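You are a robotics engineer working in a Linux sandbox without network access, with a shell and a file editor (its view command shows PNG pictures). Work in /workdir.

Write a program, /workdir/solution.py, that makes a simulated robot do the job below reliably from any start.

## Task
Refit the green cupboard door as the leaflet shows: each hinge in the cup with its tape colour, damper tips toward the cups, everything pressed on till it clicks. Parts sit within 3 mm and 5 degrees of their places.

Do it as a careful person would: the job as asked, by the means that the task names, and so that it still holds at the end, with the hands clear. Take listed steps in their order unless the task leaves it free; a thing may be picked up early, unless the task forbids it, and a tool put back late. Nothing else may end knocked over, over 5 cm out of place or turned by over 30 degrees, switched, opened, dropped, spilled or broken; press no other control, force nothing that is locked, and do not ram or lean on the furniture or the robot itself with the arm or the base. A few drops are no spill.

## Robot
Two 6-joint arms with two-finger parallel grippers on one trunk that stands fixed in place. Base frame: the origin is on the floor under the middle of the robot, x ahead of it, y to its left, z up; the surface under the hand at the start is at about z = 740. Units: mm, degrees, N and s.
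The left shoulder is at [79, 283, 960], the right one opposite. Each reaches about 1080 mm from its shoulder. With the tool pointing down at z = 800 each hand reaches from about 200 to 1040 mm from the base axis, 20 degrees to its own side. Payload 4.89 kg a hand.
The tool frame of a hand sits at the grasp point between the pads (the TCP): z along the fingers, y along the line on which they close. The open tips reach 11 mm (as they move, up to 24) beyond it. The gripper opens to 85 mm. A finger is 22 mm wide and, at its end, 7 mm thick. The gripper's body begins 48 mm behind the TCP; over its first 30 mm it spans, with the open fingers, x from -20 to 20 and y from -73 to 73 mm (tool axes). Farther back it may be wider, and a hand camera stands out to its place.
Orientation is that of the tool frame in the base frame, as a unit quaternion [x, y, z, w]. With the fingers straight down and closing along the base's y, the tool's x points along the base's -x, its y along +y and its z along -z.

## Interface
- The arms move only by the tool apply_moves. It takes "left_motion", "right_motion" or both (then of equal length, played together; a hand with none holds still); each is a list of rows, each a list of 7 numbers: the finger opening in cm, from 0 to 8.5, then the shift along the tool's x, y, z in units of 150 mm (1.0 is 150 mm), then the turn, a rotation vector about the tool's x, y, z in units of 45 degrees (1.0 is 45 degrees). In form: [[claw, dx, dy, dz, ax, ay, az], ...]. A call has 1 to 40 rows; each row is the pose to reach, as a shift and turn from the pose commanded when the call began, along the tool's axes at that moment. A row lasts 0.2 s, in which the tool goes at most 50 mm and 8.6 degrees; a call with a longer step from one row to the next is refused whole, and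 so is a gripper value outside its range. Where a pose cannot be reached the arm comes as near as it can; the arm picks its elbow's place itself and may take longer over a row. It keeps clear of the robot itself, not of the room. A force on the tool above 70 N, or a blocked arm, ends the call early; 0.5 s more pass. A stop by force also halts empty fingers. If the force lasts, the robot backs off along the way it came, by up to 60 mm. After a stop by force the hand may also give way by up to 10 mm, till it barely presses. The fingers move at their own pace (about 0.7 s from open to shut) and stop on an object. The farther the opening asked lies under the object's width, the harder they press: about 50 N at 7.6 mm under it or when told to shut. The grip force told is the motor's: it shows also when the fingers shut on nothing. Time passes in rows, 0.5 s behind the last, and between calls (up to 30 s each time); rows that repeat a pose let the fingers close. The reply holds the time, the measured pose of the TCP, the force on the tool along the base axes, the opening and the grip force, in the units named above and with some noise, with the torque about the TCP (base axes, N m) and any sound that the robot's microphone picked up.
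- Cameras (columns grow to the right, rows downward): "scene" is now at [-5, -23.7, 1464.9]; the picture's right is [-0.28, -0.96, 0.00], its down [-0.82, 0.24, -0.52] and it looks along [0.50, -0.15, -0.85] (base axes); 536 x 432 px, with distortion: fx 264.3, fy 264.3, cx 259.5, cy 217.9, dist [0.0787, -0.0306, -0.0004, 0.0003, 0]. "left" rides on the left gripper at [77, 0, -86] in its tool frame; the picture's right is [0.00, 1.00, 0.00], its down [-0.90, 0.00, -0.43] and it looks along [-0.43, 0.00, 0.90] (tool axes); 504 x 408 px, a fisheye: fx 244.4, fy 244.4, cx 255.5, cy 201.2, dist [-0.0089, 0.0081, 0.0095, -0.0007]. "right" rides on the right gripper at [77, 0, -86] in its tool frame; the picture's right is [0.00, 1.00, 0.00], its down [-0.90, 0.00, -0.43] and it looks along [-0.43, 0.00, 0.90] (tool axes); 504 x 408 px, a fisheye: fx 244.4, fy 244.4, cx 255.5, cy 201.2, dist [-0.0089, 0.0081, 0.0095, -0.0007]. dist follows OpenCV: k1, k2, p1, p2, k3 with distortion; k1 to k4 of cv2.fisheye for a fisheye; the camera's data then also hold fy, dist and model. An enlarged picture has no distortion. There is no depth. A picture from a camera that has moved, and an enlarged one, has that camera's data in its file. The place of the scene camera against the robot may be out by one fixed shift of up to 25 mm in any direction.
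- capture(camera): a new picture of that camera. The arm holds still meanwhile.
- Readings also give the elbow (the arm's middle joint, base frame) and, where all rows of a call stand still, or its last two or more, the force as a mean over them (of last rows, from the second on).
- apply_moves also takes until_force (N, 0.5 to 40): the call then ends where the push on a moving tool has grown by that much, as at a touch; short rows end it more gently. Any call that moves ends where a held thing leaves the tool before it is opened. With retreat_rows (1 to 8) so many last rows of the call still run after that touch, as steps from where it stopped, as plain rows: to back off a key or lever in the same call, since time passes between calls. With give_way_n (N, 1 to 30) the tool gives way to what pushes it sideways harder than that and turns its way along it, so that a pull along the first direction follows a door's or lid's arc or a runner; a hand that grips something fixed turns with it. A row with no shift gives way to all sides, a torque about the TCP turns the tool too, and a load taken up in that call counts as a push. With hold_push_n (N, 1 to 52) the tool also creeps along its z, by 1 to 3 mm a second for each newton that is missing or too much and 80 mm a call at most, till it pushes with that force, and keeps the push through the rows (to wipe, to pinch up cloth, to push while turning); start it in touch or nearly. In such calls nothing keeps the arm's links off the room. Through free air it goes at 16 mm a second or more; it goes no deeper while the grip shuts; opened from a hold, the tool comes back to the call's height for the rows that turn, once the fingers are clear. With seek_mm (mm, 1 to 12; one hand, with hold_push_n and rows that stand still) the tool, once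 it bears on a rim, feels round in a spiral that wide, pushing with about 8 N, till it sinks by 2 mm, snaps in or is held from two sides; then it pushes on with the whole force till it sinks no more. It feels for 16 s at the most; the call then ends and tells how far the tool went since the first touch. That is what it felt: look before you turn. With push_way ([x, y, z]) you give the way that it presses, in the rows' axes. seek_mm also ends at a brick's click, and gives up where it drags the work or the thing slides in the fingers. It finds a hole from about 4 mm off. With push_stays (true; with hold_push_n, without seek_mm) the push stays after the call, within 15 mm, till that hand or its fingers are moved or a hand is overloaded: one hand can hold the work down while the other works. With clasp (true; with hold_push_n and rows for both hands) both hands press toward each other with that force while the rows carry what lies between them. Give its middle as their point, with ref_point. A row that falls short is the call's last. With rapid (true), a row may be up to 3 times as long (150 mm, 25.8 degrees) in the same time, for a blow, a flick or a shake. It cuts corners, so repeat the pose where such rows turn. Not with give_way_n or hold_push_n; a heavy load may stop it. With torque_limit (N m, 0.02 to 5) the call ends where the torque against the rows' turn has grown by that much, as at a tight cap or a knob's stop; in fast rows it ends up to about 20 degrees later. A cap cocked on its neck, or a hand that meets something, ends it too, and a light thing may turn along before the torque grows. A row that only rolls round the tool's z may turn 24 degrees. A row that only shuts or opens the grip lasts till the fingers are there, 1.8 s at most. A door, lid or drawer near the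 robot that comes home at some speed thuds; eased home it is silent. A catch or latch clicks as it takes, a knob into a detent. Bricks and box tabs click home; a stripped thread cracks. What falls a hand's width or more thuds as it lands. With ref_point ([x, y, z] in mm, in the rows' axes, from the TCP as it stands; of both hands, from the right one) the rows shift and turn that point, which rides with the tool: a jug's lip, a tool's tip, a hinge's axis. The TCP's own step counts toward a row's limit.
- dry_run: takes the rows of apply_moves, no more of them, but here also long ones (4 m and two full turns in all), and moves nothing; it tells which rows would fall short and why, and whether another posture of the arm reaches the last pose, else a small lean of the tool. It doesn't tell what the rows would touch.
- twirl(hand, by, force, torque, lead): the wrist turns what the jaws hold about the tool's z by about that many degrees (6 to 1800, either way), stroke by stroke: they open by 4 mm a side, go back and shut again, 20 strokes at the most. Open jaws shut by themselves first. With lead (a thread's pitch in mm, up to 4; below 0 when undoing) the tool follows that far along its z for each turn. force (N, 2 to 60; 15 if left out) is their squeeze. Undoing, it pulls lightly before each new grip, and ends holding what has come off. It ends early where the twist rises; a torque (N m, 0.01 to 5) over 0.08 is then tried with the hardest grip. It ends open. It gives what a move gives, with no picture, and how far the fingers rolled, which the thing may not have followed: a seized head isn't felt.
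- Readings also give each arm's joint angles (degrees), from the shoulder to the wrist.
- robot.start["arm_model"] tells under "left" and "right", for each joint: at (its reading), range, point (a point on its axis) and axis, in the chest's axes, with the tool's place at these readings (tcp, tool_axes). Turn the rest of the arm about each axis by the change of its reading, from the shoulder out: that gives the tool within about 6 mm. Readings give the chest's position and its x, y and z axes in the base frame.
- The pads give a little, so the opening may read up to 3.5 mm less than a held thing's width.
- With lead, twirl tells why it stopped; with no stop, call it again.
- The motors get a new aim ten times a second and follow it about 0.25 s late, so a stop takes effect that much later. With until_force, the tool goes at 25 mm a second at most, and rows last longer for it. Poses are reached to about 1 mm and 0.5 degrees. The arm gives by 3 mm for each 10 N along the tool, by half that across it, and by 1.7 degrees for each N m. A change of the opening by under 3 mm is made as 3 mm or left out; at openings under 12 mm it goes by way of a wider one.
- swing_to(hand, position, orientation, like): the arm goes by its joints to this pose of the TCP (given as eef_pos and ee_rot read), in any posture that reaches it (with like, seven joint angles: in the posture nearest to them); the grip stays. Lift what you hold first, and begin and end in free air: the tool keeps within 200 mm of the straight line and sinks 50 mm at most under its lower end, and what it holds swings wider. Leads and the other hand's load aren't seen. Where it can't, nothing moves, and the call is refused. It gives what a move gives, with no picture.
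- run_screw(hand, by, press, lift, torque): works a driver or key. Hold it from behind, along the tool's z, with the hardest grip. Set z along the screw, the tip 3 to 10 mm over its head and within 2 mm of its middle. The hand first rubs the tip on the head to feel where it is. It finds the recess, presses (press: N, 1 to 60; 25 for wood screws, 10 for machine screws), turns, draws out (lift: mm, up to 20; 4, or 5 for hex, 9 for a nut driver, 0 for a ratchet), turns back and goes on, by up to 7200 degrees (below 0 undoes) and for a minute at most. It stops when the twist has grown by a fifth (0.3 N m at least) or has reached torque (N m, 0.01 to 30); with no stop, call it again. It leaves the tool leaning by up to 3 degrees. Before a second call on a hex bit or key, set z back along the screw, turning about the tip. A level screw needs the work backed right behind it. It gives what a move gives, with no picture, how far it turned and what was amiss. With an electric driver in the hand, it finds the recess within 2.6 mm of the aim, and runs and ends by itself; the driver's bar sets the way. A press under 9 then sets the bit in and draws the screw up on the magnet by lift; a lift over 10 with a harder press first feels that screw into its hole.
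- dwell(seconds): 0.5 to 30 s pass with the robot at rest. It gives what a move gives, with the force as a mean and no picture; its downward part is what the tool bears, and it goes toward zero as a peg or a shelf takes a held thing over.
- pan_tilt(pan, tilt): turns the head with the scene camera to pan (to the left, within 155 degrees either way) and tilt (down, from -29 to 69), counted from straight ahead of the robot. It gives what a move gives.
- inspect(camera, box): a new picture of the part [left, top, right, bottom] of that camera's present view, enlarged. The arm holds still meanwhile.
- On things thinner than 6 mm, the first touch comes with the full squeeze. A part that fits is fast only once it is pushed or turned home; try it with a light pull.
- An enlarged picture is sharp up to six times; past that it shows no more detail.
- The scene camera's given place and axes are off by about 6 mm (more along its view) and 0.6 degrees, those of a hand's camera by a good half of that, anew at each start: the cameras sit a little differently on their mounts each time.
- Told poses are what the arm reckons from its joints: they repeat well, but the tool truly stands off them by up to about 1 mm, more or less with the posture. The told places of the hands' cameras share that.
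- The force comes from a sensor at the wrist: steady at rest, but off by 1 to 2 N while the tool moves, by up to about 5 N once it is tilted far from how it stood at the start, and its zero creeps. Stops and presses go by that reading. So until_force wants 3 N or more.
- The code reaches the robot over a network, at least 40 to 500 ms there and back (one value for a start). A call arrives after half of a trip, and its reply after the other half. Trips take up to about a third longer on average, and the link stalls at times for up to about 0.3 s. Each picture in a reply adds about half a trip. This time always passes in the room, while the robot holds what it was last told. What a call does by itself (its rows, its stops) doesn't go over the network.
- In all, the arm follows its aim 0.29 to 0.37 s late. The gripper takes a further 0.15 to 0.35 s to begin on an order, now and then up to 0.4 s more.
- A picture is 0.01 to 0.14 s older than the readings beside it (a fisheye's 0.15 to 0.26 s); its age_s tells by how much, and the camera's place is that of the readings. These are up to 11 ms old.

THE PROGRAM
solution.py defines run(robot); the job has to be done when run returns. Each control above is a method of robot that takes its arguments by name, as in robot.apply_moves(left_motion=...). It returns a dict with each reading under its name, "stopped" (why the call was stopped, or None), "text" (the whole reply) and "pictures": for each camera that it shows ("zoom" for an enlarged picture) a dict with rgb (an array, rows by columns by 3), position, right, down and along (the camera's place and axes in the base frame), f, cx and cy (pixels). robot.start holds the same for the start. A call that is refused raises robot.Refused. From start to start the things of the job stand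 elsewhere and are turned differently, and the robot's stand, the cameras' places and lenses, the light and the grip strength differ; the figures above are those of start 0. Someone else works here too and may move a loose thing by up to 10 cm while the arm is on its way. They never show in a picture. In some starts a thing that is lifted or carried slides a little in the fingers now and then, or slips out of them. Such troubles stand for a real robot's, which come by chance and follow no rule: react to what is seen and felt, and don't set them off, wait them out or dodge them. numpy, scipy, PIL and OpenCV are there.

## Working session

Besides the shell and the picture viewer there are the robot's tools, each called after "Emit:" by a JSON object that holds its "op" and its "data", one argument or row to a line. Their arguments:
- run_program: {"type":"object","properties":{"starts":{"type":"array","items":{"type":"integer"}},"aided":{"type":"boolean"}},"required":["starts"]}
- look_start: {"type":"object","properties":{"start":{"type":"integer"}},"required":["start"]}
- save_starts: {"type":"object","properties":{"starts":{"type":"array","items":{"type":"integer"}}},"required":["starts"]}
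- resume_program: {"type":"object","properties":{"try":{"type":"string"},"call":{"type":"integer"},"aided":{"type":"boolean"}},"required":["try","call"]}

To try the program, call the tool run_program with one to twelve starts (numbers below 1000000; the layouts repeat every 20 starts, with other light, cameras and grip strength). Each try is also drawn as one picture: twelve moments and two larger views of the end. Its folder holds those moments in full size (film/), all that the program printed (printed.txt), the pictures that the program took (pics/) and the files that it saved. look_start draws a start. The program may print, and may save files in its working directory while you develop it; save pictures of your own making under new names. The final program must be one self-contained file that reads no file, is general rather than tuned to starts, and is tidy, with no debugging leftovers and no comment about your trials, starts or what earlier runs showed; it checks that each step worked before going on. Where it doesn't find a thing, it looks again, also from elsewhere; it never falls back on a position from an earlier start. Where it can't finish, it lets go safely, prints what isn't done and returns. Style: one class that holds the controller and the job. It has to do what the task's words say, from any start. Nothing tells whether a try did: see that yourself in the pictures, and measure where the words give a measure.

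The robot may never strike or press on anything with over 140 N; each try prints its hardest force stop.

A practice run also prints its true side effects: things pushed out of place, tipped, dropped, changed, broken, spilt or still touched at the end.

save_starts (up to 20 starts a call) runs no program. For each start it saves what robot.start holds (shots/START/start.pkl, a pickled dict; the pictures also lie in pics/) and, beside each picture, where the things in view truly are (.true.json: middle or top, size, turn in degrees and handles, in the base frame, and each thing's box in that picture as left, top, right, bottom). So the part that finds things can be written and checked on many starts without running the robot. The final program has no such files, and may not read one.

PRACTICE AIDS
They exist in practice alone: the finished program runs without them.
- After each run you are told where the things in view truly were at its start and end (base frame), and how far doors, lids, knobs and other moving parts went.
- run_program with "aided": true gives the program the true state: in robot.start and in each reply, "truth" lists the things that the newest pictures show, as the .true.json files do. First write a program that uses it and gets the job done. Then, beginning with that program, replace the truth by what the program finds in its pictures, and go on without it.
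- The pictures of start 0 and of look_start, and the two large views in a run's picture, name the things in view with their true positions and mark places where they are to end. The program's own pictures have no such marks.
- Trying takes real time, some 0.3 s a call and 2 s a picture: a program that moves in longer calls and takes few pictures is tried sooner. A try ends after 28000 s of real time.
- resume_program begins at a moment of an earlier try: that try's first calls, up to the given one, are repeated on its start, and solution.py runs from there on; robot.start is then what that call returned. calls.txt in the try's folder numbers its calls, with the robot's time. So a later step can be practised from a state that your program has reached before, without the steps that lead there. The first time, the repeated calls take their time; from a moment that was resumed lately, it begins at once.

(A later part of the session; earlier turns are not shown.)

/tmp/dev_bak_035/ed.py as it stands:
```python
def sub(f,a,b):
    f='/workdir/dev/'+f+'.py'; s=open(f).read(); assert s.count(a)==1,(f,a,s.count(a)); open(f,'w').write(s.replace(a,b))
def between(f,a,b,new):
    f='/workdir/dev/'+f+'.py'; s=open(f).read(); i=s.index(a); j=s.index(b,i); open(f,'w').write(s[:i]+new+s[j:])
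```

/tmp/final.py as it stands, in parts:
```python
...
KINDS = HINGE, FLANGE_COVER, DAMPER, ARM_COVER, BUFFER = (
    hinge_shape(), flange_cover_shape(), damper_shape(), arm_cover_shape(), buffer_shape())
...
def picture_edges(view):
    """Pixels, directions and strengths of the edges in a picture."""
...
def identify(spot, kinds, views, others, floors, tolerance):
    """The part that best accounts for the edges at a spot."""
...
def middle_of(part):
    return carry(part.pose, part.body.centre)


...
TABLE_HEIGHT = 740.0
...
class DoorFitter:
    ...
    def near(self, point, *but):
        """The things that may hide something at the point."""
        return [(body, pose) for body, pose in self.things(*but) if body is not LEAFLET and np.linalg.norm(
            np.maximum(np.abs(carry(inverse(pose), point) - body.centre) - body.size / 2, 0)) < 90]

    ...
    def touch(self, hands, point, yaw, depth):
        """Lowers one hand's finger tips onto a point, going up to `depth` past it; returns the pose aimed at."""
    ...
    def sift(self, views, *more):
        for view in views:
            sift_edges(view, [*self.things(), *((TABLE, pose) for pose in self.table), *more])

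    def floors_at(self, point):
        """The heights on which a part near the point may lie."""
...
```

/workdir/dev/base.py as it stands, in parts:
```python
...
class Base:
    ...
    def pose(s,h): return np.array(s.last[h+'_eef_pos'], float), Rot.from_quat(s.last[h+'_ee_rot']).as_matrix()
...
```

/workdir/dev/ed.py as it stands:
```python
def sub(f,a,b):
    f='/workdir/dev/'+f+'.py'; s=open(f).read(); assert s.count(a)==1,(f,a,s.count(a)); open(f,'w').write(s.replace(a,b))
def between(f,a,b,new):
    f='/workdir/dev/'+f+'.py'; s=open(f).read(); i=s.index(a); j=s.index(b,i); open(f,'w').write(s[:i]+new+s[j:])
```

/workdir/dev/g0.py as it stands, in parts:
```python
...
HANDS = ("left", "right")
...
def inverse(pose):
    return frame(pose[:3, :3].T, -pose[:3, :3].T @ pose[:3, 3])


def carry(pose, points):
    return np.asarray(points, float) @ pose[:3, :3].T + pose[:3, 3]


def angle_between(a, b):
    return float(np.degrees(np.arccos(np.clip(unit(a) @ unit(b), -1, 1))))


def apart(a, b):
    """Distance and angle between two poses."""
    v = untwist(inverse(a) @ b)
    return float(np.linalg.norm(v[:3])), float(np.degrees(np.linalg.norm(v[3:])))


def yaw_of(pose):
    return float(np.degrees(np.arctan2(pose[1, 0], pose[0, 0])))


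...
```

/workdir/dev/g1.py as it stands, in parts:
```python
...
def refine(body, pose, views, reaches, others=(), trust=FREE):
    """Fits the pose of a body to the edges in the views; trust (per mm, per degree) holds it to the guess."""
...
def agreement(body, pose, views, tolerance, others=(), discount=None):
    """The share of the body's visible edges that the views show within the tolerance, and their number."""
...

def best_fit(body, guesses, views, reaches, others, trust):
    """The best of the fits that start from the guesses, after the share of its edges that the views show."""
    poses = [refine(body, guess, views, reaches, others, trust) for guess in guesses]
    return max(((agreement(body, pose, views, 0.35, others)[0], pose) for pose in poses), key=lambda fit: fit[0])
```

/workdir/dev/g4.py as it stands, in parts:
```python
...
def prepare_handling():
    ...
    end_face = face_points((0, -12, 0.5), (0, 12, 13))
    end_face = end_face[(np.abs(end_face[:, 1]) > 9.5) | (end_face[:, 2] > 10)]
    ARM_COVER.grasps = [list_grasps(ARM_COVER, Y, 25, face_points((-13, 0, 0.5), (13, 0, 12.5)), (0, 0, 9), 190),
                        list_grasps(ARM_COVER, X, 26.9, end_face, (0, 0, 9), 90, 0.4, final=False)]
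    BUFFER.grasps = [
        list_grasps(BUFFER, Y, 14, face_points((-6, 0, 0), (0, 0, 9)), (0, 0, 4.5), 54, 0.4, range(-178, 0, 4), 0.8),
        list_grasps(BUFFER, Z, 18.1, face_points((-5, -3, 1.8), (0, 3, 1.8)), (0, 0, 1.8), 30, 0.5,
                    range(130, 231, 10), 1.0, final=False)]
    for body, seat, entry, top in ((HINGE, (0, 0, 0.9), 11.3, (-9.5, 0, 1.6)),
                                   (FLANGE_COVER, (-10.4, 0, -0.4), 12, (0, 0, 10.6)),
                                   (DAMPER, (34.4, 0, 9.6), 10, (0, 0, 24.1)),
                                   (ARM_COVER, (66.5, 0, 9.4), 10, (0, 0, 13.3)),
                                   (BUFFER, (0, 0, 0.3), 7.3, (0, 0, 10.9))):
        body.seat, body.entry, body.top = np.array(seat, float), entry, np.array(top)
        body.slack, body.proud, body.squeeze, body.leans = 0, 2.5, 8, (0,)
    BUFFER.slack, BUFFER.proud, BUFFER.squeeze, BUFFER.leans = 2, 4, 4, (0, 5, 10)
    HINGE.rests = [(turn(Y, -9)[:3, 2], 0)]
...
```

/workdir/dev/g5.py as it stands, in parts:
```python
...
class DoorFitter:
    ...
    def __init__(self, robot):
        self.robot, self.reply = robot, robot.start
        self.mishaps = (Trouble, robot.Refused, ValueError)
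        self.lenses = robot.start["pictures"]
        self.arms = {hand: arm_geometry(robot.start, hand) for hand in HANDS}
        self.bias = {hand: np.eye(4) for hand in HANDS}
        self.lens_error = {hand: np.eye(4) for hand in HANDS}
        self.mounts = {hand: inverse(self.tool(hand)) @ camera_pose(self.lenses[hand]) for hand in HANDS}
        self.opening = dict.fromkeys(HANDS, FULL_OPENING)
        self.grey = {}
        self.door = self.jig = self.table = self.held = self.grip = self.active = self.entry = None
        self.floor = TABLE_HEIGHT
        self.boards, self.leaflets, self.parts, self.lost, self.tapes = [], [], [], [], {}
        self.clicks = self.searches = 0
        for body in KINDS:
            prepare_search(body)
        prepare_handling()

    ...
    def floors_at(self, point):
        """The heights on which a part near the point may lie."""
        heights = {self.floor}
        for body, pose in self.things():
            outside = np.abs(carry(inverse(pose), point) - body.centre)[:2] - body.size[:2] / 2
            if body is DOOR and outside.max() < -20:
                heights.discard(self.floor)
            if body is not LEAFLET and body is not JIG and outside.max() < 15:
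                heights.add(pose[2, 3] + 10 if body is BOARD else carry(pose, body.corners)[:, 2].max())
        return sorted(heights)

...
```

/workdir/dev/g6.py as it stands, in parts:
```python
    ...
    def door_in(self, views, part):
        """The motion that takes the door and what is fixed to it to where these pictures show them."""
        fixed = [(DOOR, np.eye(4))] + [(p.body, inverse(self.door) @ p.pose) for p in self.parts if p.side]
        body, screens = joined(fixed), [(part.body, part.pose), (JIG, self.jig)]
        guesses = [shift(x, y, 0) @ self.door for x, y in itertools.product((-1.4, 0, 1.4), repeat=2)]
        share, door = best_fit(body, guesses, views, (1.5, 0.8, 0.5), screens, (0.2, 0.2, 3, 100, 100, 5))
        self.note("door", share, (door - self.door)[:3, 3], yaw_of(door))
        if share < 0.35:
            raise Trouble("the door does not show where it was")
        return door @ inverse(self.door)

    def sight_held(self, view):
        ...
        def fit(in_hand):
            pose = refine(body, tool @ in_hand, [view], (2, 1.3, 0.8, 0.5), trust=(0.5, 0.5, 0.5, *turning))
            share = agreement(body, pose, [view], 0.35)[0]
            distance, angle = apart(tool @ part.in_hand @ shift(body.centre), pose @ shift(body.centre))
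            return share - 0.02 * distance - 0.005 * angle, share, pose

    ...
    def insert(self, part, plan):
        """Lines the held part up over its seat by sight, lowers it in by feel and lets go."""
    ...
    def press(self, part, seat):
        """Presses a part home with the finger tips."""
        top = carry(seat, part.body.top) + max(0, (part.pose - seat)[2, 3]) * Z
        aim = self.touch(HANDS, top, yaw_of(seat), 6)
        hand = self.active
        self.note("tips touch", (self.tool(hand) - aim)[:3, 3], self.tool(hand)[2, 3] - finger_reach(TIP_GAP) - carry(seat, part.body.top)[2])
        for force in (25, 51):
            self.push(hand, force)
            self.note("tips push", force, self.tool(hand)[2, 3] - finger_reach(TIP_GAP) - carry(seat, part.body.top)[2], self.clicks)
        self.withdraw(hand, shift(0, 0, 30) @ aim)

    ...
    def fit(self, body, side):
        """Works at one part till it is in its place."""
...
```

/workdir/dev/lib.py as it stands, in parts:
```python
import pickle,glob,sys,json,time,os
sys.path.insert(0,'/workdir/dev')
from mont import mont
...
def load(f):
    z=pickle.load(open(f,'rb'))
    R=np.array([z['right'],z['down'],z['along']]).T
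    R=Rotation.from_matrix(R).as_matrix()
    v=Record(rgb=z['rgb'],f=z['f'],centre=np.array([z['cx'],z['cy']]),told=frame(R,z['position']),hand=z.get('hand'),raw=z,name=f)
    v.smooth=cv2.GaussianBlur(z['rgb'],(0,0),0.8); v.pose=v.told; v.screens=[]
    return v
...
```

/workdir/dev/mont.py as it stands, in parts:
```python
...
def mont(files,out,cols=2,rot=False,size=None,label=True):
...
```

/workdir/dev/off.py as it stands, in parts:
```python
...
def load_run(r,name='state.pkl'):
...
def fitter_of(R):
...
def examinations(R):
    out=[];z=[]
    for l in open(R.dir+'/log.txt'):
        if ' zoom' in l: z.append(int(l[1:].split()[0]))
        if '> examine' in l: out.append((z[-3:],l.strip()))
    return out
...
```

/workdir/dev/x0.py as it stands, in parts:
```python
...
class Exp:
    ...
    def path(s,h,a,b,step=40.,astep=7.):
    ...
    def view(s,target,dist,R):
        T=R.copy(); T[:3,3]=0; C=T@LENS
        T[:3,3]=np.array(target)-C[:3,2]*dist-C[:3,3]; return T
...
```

```bash
cd /workdir; python3 - <<'E'
import sys; sys.path.insert(0,'dev')
from ed import *
s=open('dev/g1.py').read(); i=s.index('def best_fit(')
open('dev/g1.py','w').write(s[:i]+'''def best_fit(body, guesses, views, reaches, others, trust, likely=None):
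    """The best fit from the guesses, after the share of its edges that show; near ties go toward the likely pose."""
    poses = [refine(body, guess, views, reaches, others, trust) for guess in guesses]
    fits = [(agreement(body, pose, views, 0.35, others)[0], pose) for pose in poses]
    return max(fits, key=lambda fit: fit[0] - (0 if likely is None else 0.025 * apart(fit[1], likely)[0]))
''')
sub('g6','''        share, door = best_fit(body, guesses, views, (1.5, 0.8, 0.5), screens, (0.2, 0.2, 3, 100, 100, 5))
''','''        share, door = best_fit(body, guesses, views, (1.5, 0.8, 0.5), screens, (0.2, 0.2, 3, 100, 100, 5),
                               self.door_motion @ self.door)
''')
sub('g6','''        return door @ inverse(self.door)
''','''        self.door_motion = door @ inverse(self.door)
        return self.door_motion
''')
sub('g5','''        self.floor = TABLE_HEIGHT
        self.boards''','''        self.floor, self.door_motion = TABLE_HEIGHT, np.eye(4)
        self.boards''')
sub('g6','''        top = carry(seat, part.body.top) + max(0, (part.pose - seat)[2, 3]) * Z
        aim = self.touch(HANDS, top, yaw_of(seat), 6)
''','''        top = carry(part.pose, part.body.top)
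        top[2] = max(top[2], carry(seat, part.body.top)[2])
        aim = self.touch(HANDS, top, yaw_of(part.pose if part.body.turns else seat), 6)
''')
sub('g4','(-9.5, 0, 1.6)','(-11, 0, 1.6)')
sub('g5','''        heights = {self.floor}
''','''        x, y, _ = carry(inverse(self.jig), point)
        heights = {self.floor, self.jig[2, 3] + 4} if 110 < x < 185 and abs(y) < 140 else {self.floor}
''')
E
grep -n 'best_fit' dev/g*.py | cut -c1-120; grep -n 'def yaw_of' -A4 dev/g0.py
dev/o <<'EOF'
R=load_run('035_start84'); e=fitter_of(load_run('035_start84','state320.pkl'))
n=0
for z,l in examinations(R):
    if not any(k in l for k in ('555.91','557.67','557.23','557.3 ')): continue
    vs=[R.view(n) for n in z]
    for v in vs: v.edges=picture_edges(v)
    pt=np.array(vs[0].point)
    e.sift(vs); t=time.time()
    s=identify(pt,[HINGE] if n==0 else KINDS,vs,e.near(pt),e.floors_at(pt),0.3); n+=1
    print(l[10:130],e.floors_at(pt)); print('    ',s and (s.body.name,round(s.share,2),round(s.worth,1),middle_of(s),round(angle_between(s.pose[:3,2],Z),1)),round(time.time()-t,1))
EOF
```

```text
dev/g1.py:247:def best_fit(body, guesses, views, reaches, others, trust, likely=None):
dev/g6.py:207:        share, door = best_fit(body, guesses, views, (1.5, 0.8, 0.5), screens, (0.2, 0.2, 3, 100, 100, 5),
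dev/g6.py:280:        share, part.pose = best_fit(body, guesses, views, (2, 1.3, 0.8, 0.5), others, (0.5, 0.5, 0.7, 0.3,
67:def yaw_of(pose):
68-    return float(np.degrees(np.arctan2(pose[1, 0], pose[0, 0])))
69-
70-
71-DOWN = turn(Y, 180)
right [555.91 -74.04 751.41] None [1229s] [np.float64(739.4066316460444), np.float64(774.4066316460444)]
     ('hinge', np.float64(0.58), np.float64(75.7), array([557.8 , -74.15, 776.2 ]), 1.6) 1.8
right [557.67 -74.16 775.97] None [1294s] [np.float64(739.4066316460444), np.float64(774.4066316460444)]
     ('hinge', np.float64(0.6), np.float64(82.0), array([557.48, -74.23, 776.37]), 1.5) 3.1
left [557.23 -74.15 775.72] None [1610s] [np.float64(739.4066316460444), np.float64(774.4066316460444)]
     ('hinge', np.float64(0.59), np.float64(79.6), array([557.4 , -74.39, 776.18]), 1.8) 3.0
left [557.3  -74.04 775.79] (hinge 0.55 63.29 [557.51 -74.22 776.  ] 1.94) [2061s] [np.float64(739.4066316460444), np.float64(774.4066316460444)]
     ('hinge', np.float64(0.55), np.float64(61.4), array([557.49, -74.2 , 775.95]), 1.9) 3.0
```

```bash
cd /workdir; cat > dev/last.py <<'E'
# the last close-ups of runs: dev/last.py 035_start70 ...
import glob,sys,cv2,numpy as np
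sys.path.insert(0,'/workdir/dev'); from mont import mont
ims=[]
for r in sys.argv[1:]:
    fs=sorted(glob.glob(f'/workdir/runs/{r}/pics/*_zoom.png'),key=lambda f:int(f.split('/')[-1].split('_')[0]))[-3:]
    for f in fs:
        i=cv2.imread(f); cv2.putText(i,r,(5,30),0,1,(0,255,255),2); ims.append(i)
mont(ims,'/tmp/m.png',3 if len(ims)<10 else 6,size=300 if len(ims)<10 else 240)
E
python3 dev/last.py 035_start70 035_start73 035_start78; dev/final; python3 dev/lint.py solution.py; sed -n 1,30p solution.py; df -h /workdir | tail -1; du -sh runs
```

```text
1919 lines
unused top ['run']
unused methods ['__init__']
unused attrs []
no docstring: ['__init__']
"""Refits the cupboard door: hinges, flange covers, dampers, arm covers and buffers."""
import contextlib
import functools
import itertools
import re
from types import SimpleNamespace as Record

import cv2
import numpy as np
from scipy import ndimage
from scipy.spatial.transform import Rotation

HANDS = ("left", "right")
X, Y, Z = np.eye(3)


# ---------------------------------------------------------------- rigid motions

def unit(v):
    v = np.asarray(v, float)
    return v / (np.linalg.norm(v, axis=-1, keepdims=True) + 1e-12)


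def frame(rot=None, pos=(0, 0, 0)):
    out = np.eye(4)
    if rot is not None:
        out[:3, :3] = rot
    out[:3, 3] = pos
    return out

/dev/vda        252G  2.5G   79G   4% /
1.1G	runs
```

View /tmp/m.png

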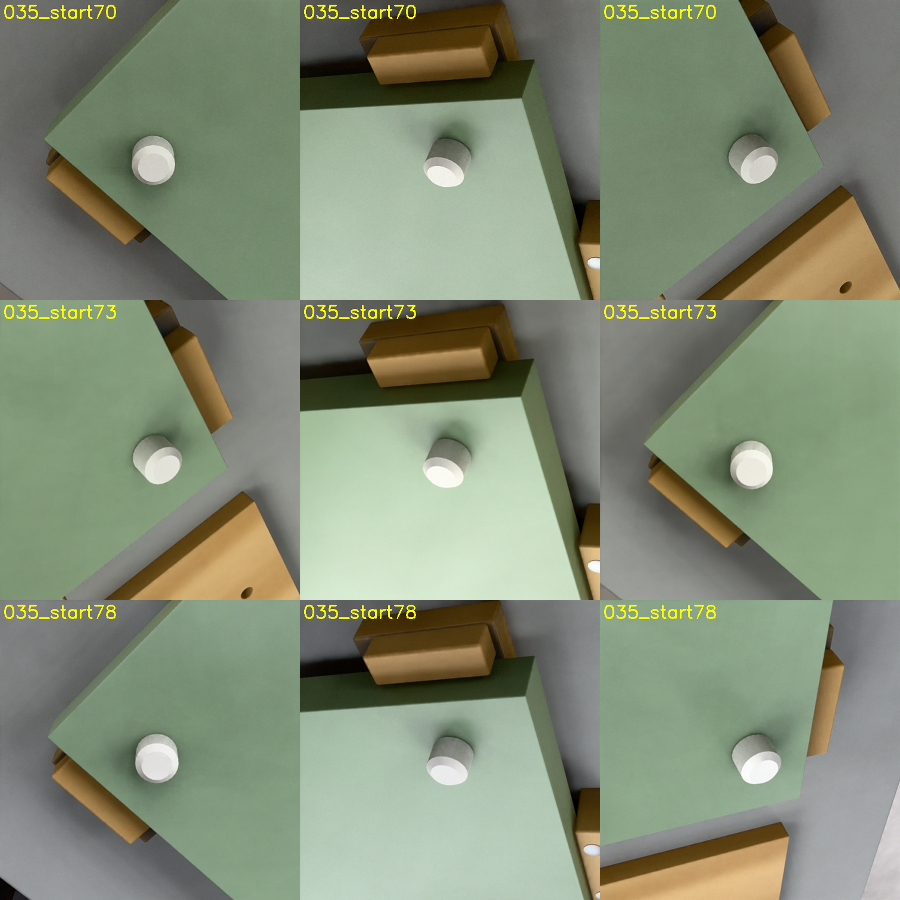

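Emit:
{"op": "run_program", "data": {
  "starts": [101]
}}

```text
start 101: the program ran to its end; ended at 1526 s after 749 calls; force stops 0; side effects: none; picture: runs/036_start101/film.png
truly, at the start (base frame, mm): blue taped hinge middle [538.0, 170.0, 761.0], turned -168.0 degrees; yellow taped hinge middle [472.0, -542.0, 751.0], turned 4.0 degrees; flange cover middle [544.0, 44.0, 745.0], turned 29.0 degrees; flange cover middle [291.0, -393.0, 755.0], turned 54.0 degrees; hinge damper middle [382.0, 82.0, 752.0], turned -111.0 degrees; hinge damper middle [353.0, -524.0, 752.0], turned 109.0 degrees; arm cover middle [312.0, 244.0, 747.0], turned -85.0 degrees; arm cover middle [439.0, -378.0, 757.0], turned -77.0 degrees; door buffer middle [215.0, -62.0, 747.0], turned -41.0 degrees; door buffer middle [408.0, -338.0, 747.0], turned -165.0 degrees; leaflet middle [737.0, -139.0, 873.0], turned -79.0 degrees; green cupboard door middle [375.0, -130.0, 761.0], turned -90.0 degrees; fittings board middle [405.0, 155.0, 752.0], turned -90.0 degrees; fittings board middle [405.0, -415.0, 752.0], turned -90.0 degrees
truly, at the end (base frame, mm): blue taped hinge middle [507.0, -25.0, 776.0], turned -90.0 degrees; yellow taped hinge middle [509.0, -235.0, 776.0], turned -90.0 degrees; flange cover middle [452.0, -25.0, 777.0], turned -89.0 degrees; flange cover middle [453.0, -235.0, 777.0], turned -90.0 degrees; hinge damper middle [491.0, -25.0, 793.0], turned -90.0 degrees; hinge damper middle [491.0, -235.0, 793.0], turned -91.0 degrees; arm cover middle [529.0, -25.0, 788.0], turned -90.0 degrees; arm cover middle [529.0, -235.0, 788.0], turned 90.0 degrees; door buffer middle [287.0, 20.0, 773.0], turned 31.0 degrees
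Setback: the flange cover does not go into its place.
The door is refitted.
```

```bash
cd /workdir; cp solution.py /tmp/final_036.py; cp solution.py dev/final_036.txt; python3 dev/last.py 036_start101; ls runs/036_start101
```

```text
calls.txt
film
film.png
pics
printed.txt
solution.py
```

View /workdir/runs/036_start101/film.png

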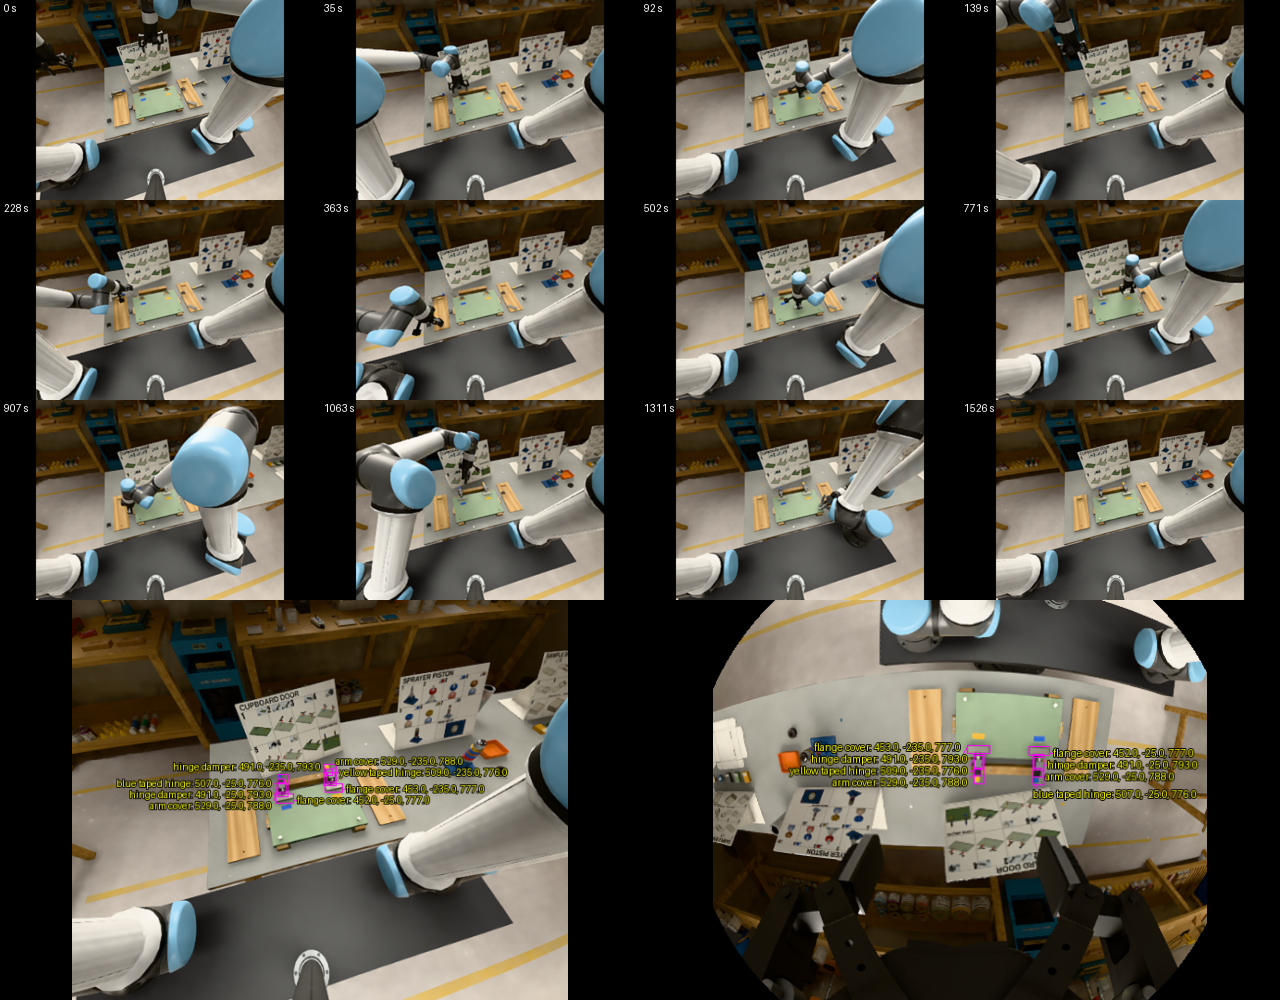

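Emit:
{"op": "run_program", "data": {
  "starts": [102,103,105,106,107,108,109,112,117,119]
}}

```text
start 102: the program ran to its end; ended at 1333 s after 665 calls; force stops 0; side effects: none; picture: runs/037_start102/film.png
truly, at the start (base frame, mm): blue taped hinge middle [684.0, 188.0, 766.0], turned -149.0 degrees; yellow taped hinge middle [598.0, -392.0, 761.0], turned 129.0 degrees; flange cover middle [480.0, 218.0, 753.0], turned -126.0 degrees; flange cover middle [333.0, -349.0, 745.0], turned 83.0 degrees; hinge damper middle [371.0, 134.0, 752.0], turned 68.0 degrees; hinge damper middle [389.0, -515.0, 752.0], turned 99.0 degrees; arm cover middle [583.0, 216.0, 757.0], turned -82.0 degrees; arm cover middle [362.0, -450.0, 757.0], turned -134.0 degrees; door buffer middle [336.0, -164.0, 747.0], turned 91.0 degrees; door buffer middle [306.0, -241.0, 747.0], turned -136.0 degrees; leaflet middle [791.0, -252.0, 873.0], turned -92.0 degrees; green cupboard door middle [475.0, -130.0, 761.0], turned -90.0 degrees; fittings board middle [566.0, 172.0, 752.0], turned -84.0 degrees; fittings board middle [505.0, -415.0, 752.0], turned -90.0 degrees
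truly, at the end (base frame, mm): blue taped hinge middle [607.0, -24.0, 776.0], turned -90.0 degrees; yellow taped hinge middle [609.0, -234.0, 776.0], turned -90.0 degrees; flange cover middle [552.0, -24.0, 777.0], turned -88.0 degrees; flange cover middle [553.0, -234.0, 777.0], turned 90.0 degrees; hinge damper middle [591.0, -24.0, 793.0], turned -88.0 degrees; hinge damper middle [592.0, -234.0, 793.0], turned -89.0 degrees; arm cover middle [629.0, -24.0, 788.0], turned 89.0 degrees; arm cover middle [629.0, -234.0, 788.0], turned -90.0 degrees; door buffer middle [387.0, 20.0, 773.0], turned 111.0 degrees; door buffer middle [388.0, -280.0, 773.0], turned -81.0 degrees
Setback: the left hand did not get there (stopped in row 11 (left hand): the held thing left the tool; the commanded pose is now the measured one).
Setback: the left hand did not get there (stopped in row 9 (left hand): the held thing left the tool; the commanded pose is now the measured one).
Setback: the damper no longer lies where it was seen.
The door is refitted.

start 103: the program ran to its end; ended at 1138 s after 585 calls; force stops 0; side effects: none; picture: runs/037_start103/film.png
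truly, at the start (base frame, mm): blue taped hinge middle [568.0, -19.0, 761.0], turned -6.0 degrees; yellow taped hinge middle [522.0, -535.0, 766.0], turned -90.0 degrees; flange cover middle [351.0, 26.0, 755.0], turned 172.0 degrees; flange cover middle [306.0, -691.0, 745.0], turned 8.0 degrees; hinge damper middle [484.0, 7.0, 762.0], turned -79.0 degrees; hinge damper middle [219.0, -318.0, 752.0], turned -100.0 degrees; arm cover middle [293.0, -42.0, 757.0], turned -49.0 degrees; arm cover middle [208.0, -444.0, 747.0], turned -111.0 degrees; door buffer middle [254.0, 97.0, 747.0], turned 124.0 degrees; door buffer middle [223.0, -616.0, 747.0], turned -51.0 degrees; leaflet middle [727.0, -335.0, 873.0], turned -97.0 degrees; fittings board middle [419.0, -6.0, 752.0], turned -97.0 degrees; green cupboard door middle [375.0, -280.0, 761.0], turned -90.0 degrees; fittings board middle [442.0, -535.0, 752.0], turned -90.0 degrees
truly, at the end (base frame, mm): blue taped hinge middle [506.0, -176.0, 776.0], turned -90.0 degrees; yellow taped hinge middle [508.0, -386.0, 776.0], turned -90.0 degrees; flange cover middle [451.0, -176.0, 777.0], turned 90.0 degrees; flange cover middle [452.0, -386.0, 777.0], turned 90.0 degrees; hinge damper middle [490.0, -176.0, 793.0], turned -90.0 degrees; hinge damper middle [491.0, -386.0, 793.0], turned -90.0 degrees; arm cover middle [528.0, -176.0, 788.0], turned -89.0 degrees; arm cover middle [528.0, -386.0, 788.0], turned 89.0 degrees; door buffer middle [286.0, -131.0, 773.0], turned 52.0 degrees
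The door is refitted.

start 105: the program ran to its end; ended at 1035 s after 555 calls; force stops 0; side effects: none; picture: runs/037_start105/film.png
truly, at the start (base frame, mm): blue taped hinge middle [610.0, 310.0, 751.0], turned 93.0 degrees; yellow taped hinge middle [595.0, -409.0, 761.0], turned -81.0 degrees; flange cover middle [444.0, 166.0, 755.0], turned 23.0 degrees; flange cover middle [339.0, -358.0, 751.0], turned 123.0 degrees; hinge damper middle [323.0, 152.0, 752.0], turned -128.0 degrees; hinge damper middle [437.0, -373.0, 762.0], turned 91.0 degrees; arm cover middle [331.0, 275.0, 747.0], turned -104.0 degrees; arm cover middle [703.0, -285.0, 747.0], turned 21.0 degrees; door buffer middle [440.0, 284.0, 747.0], turned 164.0 degrees; door buffer middle [338.0, -10.0, 747.0], turned 41.0 degrees; green cupboard door middle [475.0, -80.0, 761.0], turned -90.0 degrees; leaflet middle [816.0, 18.0, 873.0], turned -102.0 degrees; fittings board middle [507.0, 196.0, 752.0], turned -88.0 degrees
truly, at the end (base frame, mm): blue taped hinge middle [607.0, 26.0, 776.0], turned -90.0 degrees; yellow taped hinge middle [608.0, -185.0, 776.0], turned -90.0 degrees; flange cover middle [552.0, 25.0, 777.0], turned -90.0 degrees; flange cover middle [552.0, -185.0, 777.0], turned -90.0 degrees; hinge damper middle [591.0, 25.0, 793.0], turned -90.0 degrees; hinge damper middle [591.0, -185.0, 793.0], turned -90.0 degrees; arm cover middle [628.0, 26.0, 788.0], turned 89.0 degrees; arm cover middle [629.0, -185.0, 788.0], turned 89.0 degrees; door buffer middle [387.0, 70.0, 773.0], turned 53.0 degrees; door buffer middle [387.0, -230.0, 773.0], turned -85.0 degrees
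The door is refitted.

start 106: the program ran to its end; ended at 1197 s after 606 calls; force stops 0; side effects: none; picture: runs/037_start106/film.png
truly, at the start (base frame, mm): blue taped hinge middle [535.0, 85.0, 761.0], turned 77.0 degrees; yellow taped hinge middle [674.0, -484.0, 755.0], turned 38.0 degrees; flange cover middle [692.0, -81.0, 745.0], turned -89.0 degrees; flange cover middle [421.0, -514.0, 755.0], turned 138.0 degrees; hinge damper middle [417.0, 83.0, 762.0], turned 58.0 degrees; hinge damper middle [663.0, -360.0, 752.0], turned -100.0 degrees; arm cover middle [314.0, 7.0, 747.0], turned -12.0 degrees; arm cover middle [315.0, -329.0, 747.0], turned -155.0 degrees; door buffer middle [589.0, 197.0, 747.0], turned 38.0 degrees; door buffer middle [465.0, -399.0, 747.0], turned 143.0 degrees; green cupboard door middle [475.0, -180.0, 761.0], turned -90.0 degrees; fittings board middle [515.0, 107.0, 752.0], turned -90.0 degrees; leaflet middle [857.0, -132.0, 873.0], turned -91.0 degrees; fittings board middle [519.0, -511.0, 752.0], turned -80.0 degrees
truly, at the end (base frame, mm): blue taped hinge middle [608.0, -74.0, 776.0], turned -90.0 degrees; yellow taped hinge middle [609.0, -285.0, 776.0], turned -90.0 degrees; flange cover middle [553.0, -74.0, 777.0], turned -91.0 degrees; flange cover middle [553.0, -284.0, 777.0], turned 90.0 degrees; hinge damper middle [592.0, -74.0, 793.0], turned -90.0 degrees; hinge damper middle [592.0, -285.0, 793.0], turned -89.0 degrees; arm cover middle [629.0, -74.0, 788.0], turned 89.0 degrees; arm cover middle [629.0, -285.0, 788.0], turned -90.0 degrees; door buffer middle [388.0, -29.0, 773.0], turned 120.0 degrees
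The door is refitted.

start 107: the program ran to its end; ended at 1504 s after 635 calls; force stops 0; side effects: none; picture: runs/037_start107/film.png
truly, at the start (base frame, mm): blue taped hinge middle [585.0, 105.0, 766.0], turned -90.0 degrees; yellow taped hinge middle [426.0, -464.0, 761.0], turned -92.0 degrees; flange cover middle [512.0, 192.0, 745.0], turned -176.0 degrees; flange cover middle [434.0, -615.0, 745.0], turned -179.0 degrees; hinge damper middle [627.0, 190.0, 754.0], turned -171.0 degrees; hinge damper middle [311.0, -281.0, 752.0], turned -153.0 degrees; arm cover middle [670.0, -98.0, 747.0], turned -174.0 degrees; arm cover middle [503.0, -608.0, 747.0], turned -79.0 degrees; door buffer middle [511.0, 21.0, 747.0], turned -145.0 degrees; door buffer middle [649.0, -472.0, 747.0], turned 159.0 degrees; leaflet middle [846.0, -268.0, 873.0], turned -93.0 degrees; green cupboard door middle [475.0, -180.0, 761.0], turned -90.0 degrees; fittings board middle [467.0, -448.0, 752.0], turned -88.0 degrees; fittings board middle [505.0, 105.0, 752.0], turned -90.0 degrees
truly, at the end (base frame, mm): blue taped hinge middle [608.0, -76.0, 776.0], turned -90.0 degrees; yellow taped hinge middle [609.0, -286.0, 776.0], turned -90.0 degrees; flange cover middle [553.0, -76.0, 777.0], turned -90.0 degrees; flange cover middle [553.0, -286.0, 777.0], turned -91.0 degrees; hinge damper middle [592.0, -76.0, 793.0], turned -90.0 degrees; hinge damper middle [591.0, -286.0, 793.0], turned -90.0 degrees; arm cover middle [629.0, -76.0, 788.0], turned -91.0 degrees; arm cover middle [629.0, -286.0, 788.0], turned -90.0 degrees; door buffer middle [388.0, -31.0, 773.0], turned 53.0 degrees; door buffer middle [388.0, -331.0, 773.0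], turned -76.0 degrees
Setback: the arm cover no longer lies where it was seen.
The door is refitted.

start 108: the program ran to its end; ended at 1145 s after 610 calls; force stops 0; side effects: none; picture: runs/037_start108/film.png
truly, at the start (base frame, mm): blue taped hinge middle [569.0, 63.0, 761.0], turned -100.0 degrees; yellow taped hinge middle [575.0, -607.0, 758.0], turned -170.0 degrees; flange cover middle [668.0, -52.0, 750.0], turned 173.0 degrees; flange cover middle [469.0, -685.0, 745.0], turned -93.0 degrees; hinge damper middle [411.0, 25.0, 762.0], turned 31.0 degrees; hinge damper middle [403.0, -666.0, 752.0], turned -36.0 degrees; arm cover middle [324.0, -215.0, 747.0], turned 171.0 degrees; arm cover middle [359.0, -490.0, 747.0], turned 38.0 degrees; door buffer middle [403.0, 108.0, 747.0], turned 134.0 degrees; door buffer middle [669.0, -359.0, 747.0], turned 90.0 degrees; knurled piston nut middle [540.0, -980.0, 875.0], turned -90.0 degrees; brass gland middle [540.0, -980.0, 855.0], turned -90.0 degrees; blue packing ring middle [540.0, -980.0, 843.0], turned -90.0 degrees; fittings board middle [517.0, 14.0, 752.0], turned -88.0 degrees; leather packing ring middle [540.0, -980.0, 832.0], turned -90.0 degrees; blue packing ring middle [540.0, -980.0, 821.0], turned -90.0 degrees
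truly, at the end (base frame, mm): blue taped hinge middle [607.0, -175.0, 776.0], turned -90.0 degrees; yellow taped hinge middle [608.0, -385.0, 776.0], turned -91.0 degrees; flange cover middle [552.0, -174.0, 777.0], turned 90.0 degrees; flange cover middle [552.0, -384.0, 777.0], turned 89.0 degrees; hinge damper middle [591.0, -175.0, 793.0], turned -91.0 degrees; hinge damper middle [591.0, -385.0, 793.0], turned -91.0 degrees; arm cover middle [629.0, -175.0, 788.0], turned 90.0 degrees; arm cover middle [628.0, -385.0, 788.0], turned 90.0 degrees; door buffer middle [387.0, -129.0, 773.0], turned 121.0 degrees; door buffer middle [387.0, -429.0, 773.0], turned -70.0 degrees
Setback: the damper no longer lies where it was seen.
The door is refitted.

start 109: the program ran to its end; ended at 1267 s after 654 calls; force stops 0; side effects: none; picture: runs/037_start109/film.png
truly, at the start (base frame, mm): blue taped hinge middle [555.0, 230.0, 761.0], turned -80.0 degrees; yellow taped hinge middle [594.0, -381.0, 766.0], turned -37.0 degrees; flange cover middle [379.0, 295.0, 745.0], turned -128.0 degrees; flange cover middle [621.0, -215.0, 745.0], turned 55.0 degrees; hinge damper middle [602.0, 152.0, 762.0], turned 174.0 degrees; hinge damper middle [416.0, -506.0, 752.0], turned -109.0 degrees; arm cover middle [483.0, 123.0, 752.0], turned -172.0 degrees; arm cover middle [267.0, -329.0, 747.0], turned -21.0 degrees; door buffer middle [283.0, 156.0, 747.0], turned 141.0 degrees; door buffer middle [285.0, -134.0, 747.0], turned -68.0 degrees; leaflet middle [777.0, -59.0, 873.0], turned -91.0 degrees; green cupboard door middle [425.0, -80.0, 761.0], turned -90.0 degrees; fittings board middle [464.0, 188.0, 752.0], turned -86.0 degrees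; fittings board middle [494.0, -397.0, 752.0], turned -71.0 degrees
truly, at the end (base frame, mm): blue taped hinge middle [557.0, 25.0, 776.0], turned -90.0 degrees; yellow taped hinge middle [559.0, -185.0, 776.0], turned -90.0 degrees; flange cover middle [502.0, 25.0, 777.0], turned 90.0 degrees; flange cover middle [503.0, -185.0, 777.0], turned 90.0 degrees; hinge damper middle [541.0, 25.0, 793.0], turned -90.0 degrees; hinge damper middle [541.0, -185.0, 793.0], turned -89.0 degrees; arm cover middle [579.0, 25.0, 788.0], turned 90.0 degrees; arm cover middle [579.0, -184.0, 788.0], turned 90.0 degrees; door buffer middle [337.0, 70.0, 773.0], turned 90.0 degrees; door buffer middle [338.0, -230.0, 773.0], turned -78.0 degrees
The door is refitted.

start 112: the program ran to its end; ended at 1077 s after 578 calls; force stops 0; side effects: none; picture: runs/037_start112/film.png
truly, at the start (base frame, mm): blue taped hinge middle [589.0, 20.0, 759.0], turned -18.0 degrees; yellow taped hinge middle [609.0, -674.0, 755.0], turned 41.0 degrees; flange cover middle [732.0, 79.0, 745.0], turned -179.0 degrees; flange cover middle [365.0, -603.0, 745.0], turned 115.0 degrees; hinge damper middle [383.0, 70.0, 752.0], turned -13.0 degrees; hinge damper middle [702.0, -468.0, 752.0], turned -167.0 degrees; arm cover middle [380.0, -78.0, 747.0], turned -27.0 degrees; arm cover middle [439.0, -556.0, 753.0], turned 90.0 degrees; door buffer middle [388.0, -134.0, 747.0], turned 50.0 degrees; door buffer middle [430.0, -677.0, 747.0], turned 103.0 degrees; knurled piston nut middle [590.0, -980.0, 875.0], turned -90.0 degrees; brass gland middle [590.0, -980.0, 855.0], turned -90.0 degrees; blue packing ring middle [590.0, -980.0, 843.0], turned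 -90.0 degrees; leather packing ring middle [590.0, -980.0, 832.0], turned -90.0 degrees; blue packing ring middle [590.0, -980.0, 821.0], turned -90.0 degrees; new piston seal middle [590.0, -980.0, 809.0], turned -90.0 degrees
truly, at the end (base frame, mm): blue taped hinge middle [658.0, -175.0, 776.0], turned -90.0 degrees; yellow taped hinge middle [659.0, -385.0, 776.0], turned -90.0 degrees; flange cover middle [603.0, -175.0, 777.0], turned 89.0 degrees; flange cover middle [603.0, -385.0, 777.0], turned 89.0 degrees; hinge damper middle [642.0, -175.0, 793.0], turned -91.0 degrees; hinge damper middle [642.0, -385.0, 793.0], turned -91.0 degrees; arm cover middle [680.0, -175.0, 788.0], turned -90.0 degrees; arm cover middle [680.0, -385.0, 788.0], turned 90.0 degrees; door buffer middle [438.0, -130.0, 773.0], turned 118.0 degrees
The door is refitted.

start 117: the program ran to its end; ended at 1248 s after 645 calls; force stops 0; side effects: none; picture: runs/037_start117/film.png
truly, at the start (base frame, mm): blue taped hinge middle [625.0, 94.0, 766.0], turned -68.0 degrees; yellow taped hinge middle [489.0, -602.0, 751.0], turned -3.0 degrees; flange cover middle [674.0, -16.0, 745.0], turned -57.0 degrees; flange cover middle [326.0, -234.0, 745.0], turned 79.0 degrees; hinge damper middle [315.0, 160.0, 752.0], turned -116.0 degrees; hinge damper middle [398.0, -626.0, 752.0], turned -164.0 degrees; arm cover middle [441.0, 204.0, 747.0], turned 136.0 degrees; arm cover middle [519.0, -396.0, 752.0], turned -174.0 degrees; door buffer middle [423.0, 26.0, 747.0], turned 5.0 degrees; door buffer middle [710.0, -523.0, 747.0], turned 34.0 degrees; green cupboard door middle [475.0, -180.0, 761.0], turned -90.0 degrees; leaflet middle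 [851.0, -114.0, 873.0], turned -88.0 degrees; fittings board middle [505.0, 105.0, 752.0], turned -90.0 degrees
truly, at the end (base frame, mm): blue taped hinge middle [608.0, -76.0, 776.0], turned -90.0 degrees; yellow taped hinge middle [609.0, -286.0, 776.0], turned -90.0 degrees; flange cover middle [553.0, -76.0, 777.0], turned -91.0 degrees; flange cover middle [553.0, -286.0, 777.0], turned -89.0 degrees; hinge damper middle [592.0, -76.0, 793.0], turned -90.0 degrees; hinge damper middle [591.0, -286.0, 793.0], turned -90.0 degrees; arm cover middle [629.0, -76.0, 788.0], turned -90.0 degrees; arm cover middle [629.0, -286.0, 788.0], turned 90.0 degrees; door buffer middle [388.0, -30.0, 773.0], turned 87.0 degrees; door buffer middle [387.0, -330.0, 773.0], turned -54.0 degrees
Setback: the right hand did not get there (stopped in row 5 (right hand): the held thing left the tool; the commanded pose is now the measured one).
The door is refitted.

start 119: the program ran to its end; ended at 1158 s after 614 calls; force stops 0; side effects: none; picture: runs/037_start119/film.png
truly, at the start (base frame, mm): blue taped hinge middle [685.0, -19.0, 766.0], turned 72.0 degrees; yellow taped hinge middle [748.0, -582.0, 766.0], turned -18.0 degrees; flange cover middle [508.0, -34.0, 755.0], turned -147.0 degrees; flange cover middle [659.0, -641.0, 751.0], turned 85.0 degrees; hinge damper middle [522.0, 94.0, 752.0], turned 58.0 degrees; hinge damper middle [452.0, -497.0, 752.0], turned 83.0 degrees; arm cover middle [418.0, -51.0, 752.0], turned -86.0 degrees; arm cover middle [506.0, -640.0, 747.0], turned 31.0 degrees; door buffer middle [438.0, -309.0, 747.0], turned -64.0 degrees; door buffer middle [430.0, -539.0, 747.0], turned -151.0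 degrees; fittings board middle [631.0, -557.0, 752.0], turned -91.0 degrees; fittings board middle [578.0, -7.0, 752.0], turned -90.0 degrees; green cupboard door middle [575.0, -280.0, 761.0], turned -90.0 degrees
truly, at the end (base frame, mm): blue taped hinge middle [708.0, -174.0, 776.0], turned -90.0 degrees; yellow taped hinge middle [709.0, -384.0, 776.0], turned -90.0 degrees; flange cover middle [653.0, -174.0, 777.0], turned 90.0 degrees; flange cover middle [653.0, -384.0, 777.0], turned -90.0 degrees; hinge damper middle [691.0, -174.0, 793.0], turned -90.0 degrees; hinge damper middle [691.0, -384.0, 793.0], turned -90.0 degrees; arm cover middle [729.0, -175.0, 788.0], turned -90.0 degrees; arm cover middle [729.0, -385.0, 788.0], turned 90.0 degrees; door buffer middle [488.0, -129.0, 773.0], turned 37.0 degrees; door buffer middle [488.0, -429.0, 773.0], turned -120.0 degrees
Setback: the right hand did not get there (stopped in row 5 (right hand): the held thing left the tool; the commanded pose is now the measured one).
Setback: the right hand did not get there (stopped in row 21 (right hand): the held thing left the tool; the commanded pose is now the measured one).
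The door is refitted.
```

```bash
cd /workdir; cmp solution.py dev/final_036.txt && echo same; cat dev/last.py; python3 dev/last.py 037_start103 037_start106 037_start112; ls runs/037_start103 runs/037_start103/film
```

```text
same
# the last close-ups of runs: dev/last.py 035_start70 ...
import glob,sys,cv2,numpy as np
sys.path.insert(0,'/workdir/dev'); from mont import mont
ims=[]
for r in sys.argv[1:]:
    fs=sorted(glob.glob(f'/workdir/runs/{r}/pics/*_zoom.png'),key=lambda f:int(f.split('/')[-1].split('_')[0]))[-3:]
    for f in fs:
        i=cv2.imread(f); cv2.putText(i,r,(5,30),0,1,(0,255,255),2); ims.append(i)
mont(ims,'/tmp/m.png',3 if len(ims)<10 else 6,size=300 if len(ims)<10 else 240)
runs/037_start103:
calls.txt
film
film.png
pics
printed.txt
solution.py

runs/037_start103/film:
00_0s.png
01_37s.png
02_81s.png
03_120s.png
04_200s.png
05_290s.png
06_362s.png
07_504s.png
08_698s.png
09_862s.png
10_1014s.png
11_1138s.png
```

View /tmp/m.png

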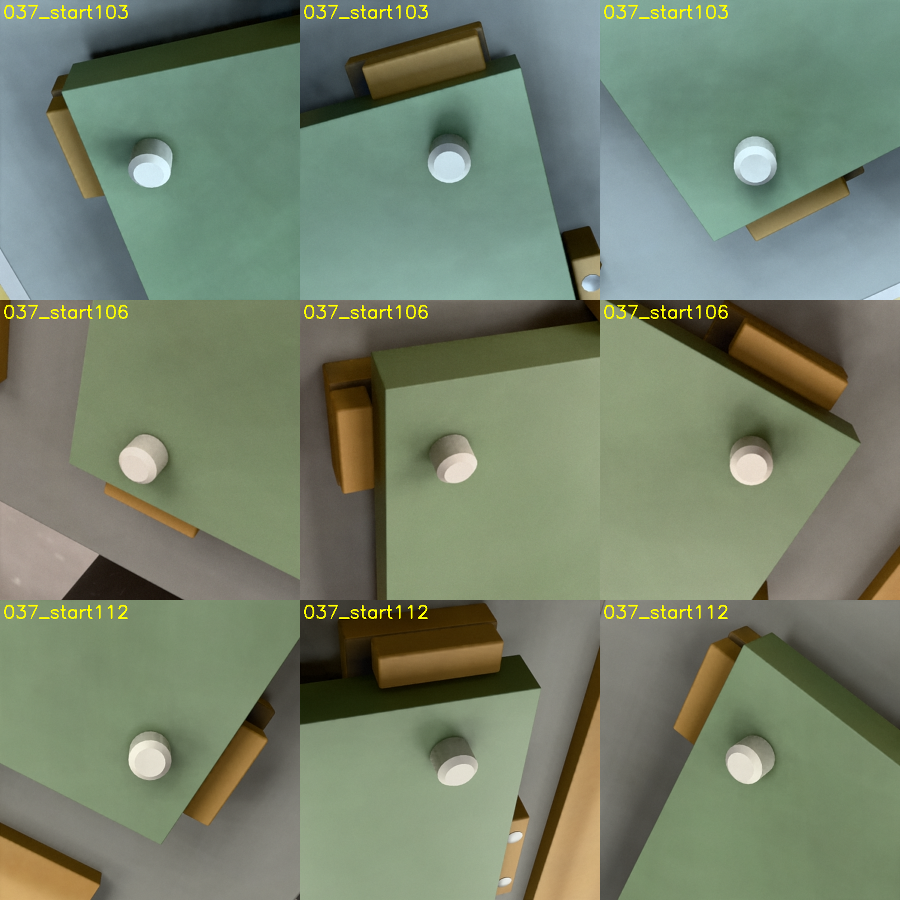

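```bash
cd /workdir; for s in 103 106 112; do echo "== $s"; tail -n 12 runs/037_start$s/printed.txt; for f in $(ls runs/037_start$s/pics/*_zoom.json | sort -t/ -k4 -n | tail -n 5); do python3 -c "
import json,sys
d=json.load(open('$f'))
import numpy as np
p=np.array(d['position']);a=np.array(d['along'])
t=(775-p[2])/a[2]
print('$f'.split('/')[-1],np.round(p+t*a))
"; done; done
```

```text
== 103
The door is refitted.
617_zoom.json [ 270. -148.  775.]
618_zoom.json [ 270. -148.  775.]
629_zoom.json [ 284. -145.  775.]
632_zoom.json [ 300. -133.  775.]
637_zoom.json [ 275. -122.  775.]
== 106
The door is refitted.
637_zoom.json [401. -53. 775.]
638_zoom.json [401. -53. 775.]
652_zoom.json [373. -35. 775.]
655_zoom.json [389. -50. 775.]
658_zoom.json [400. -24. 775.]
== 112
The door is refitted.
610_zoom.json [ 456. -160.  775.]
611_zoom.json [ 456. -160.  775.]
623_zoom.json [ 431. -118.  775.]
626_zoom.json [ 455. -128.  775.]
629_zoom.json [ 446. -141.  775.]
```

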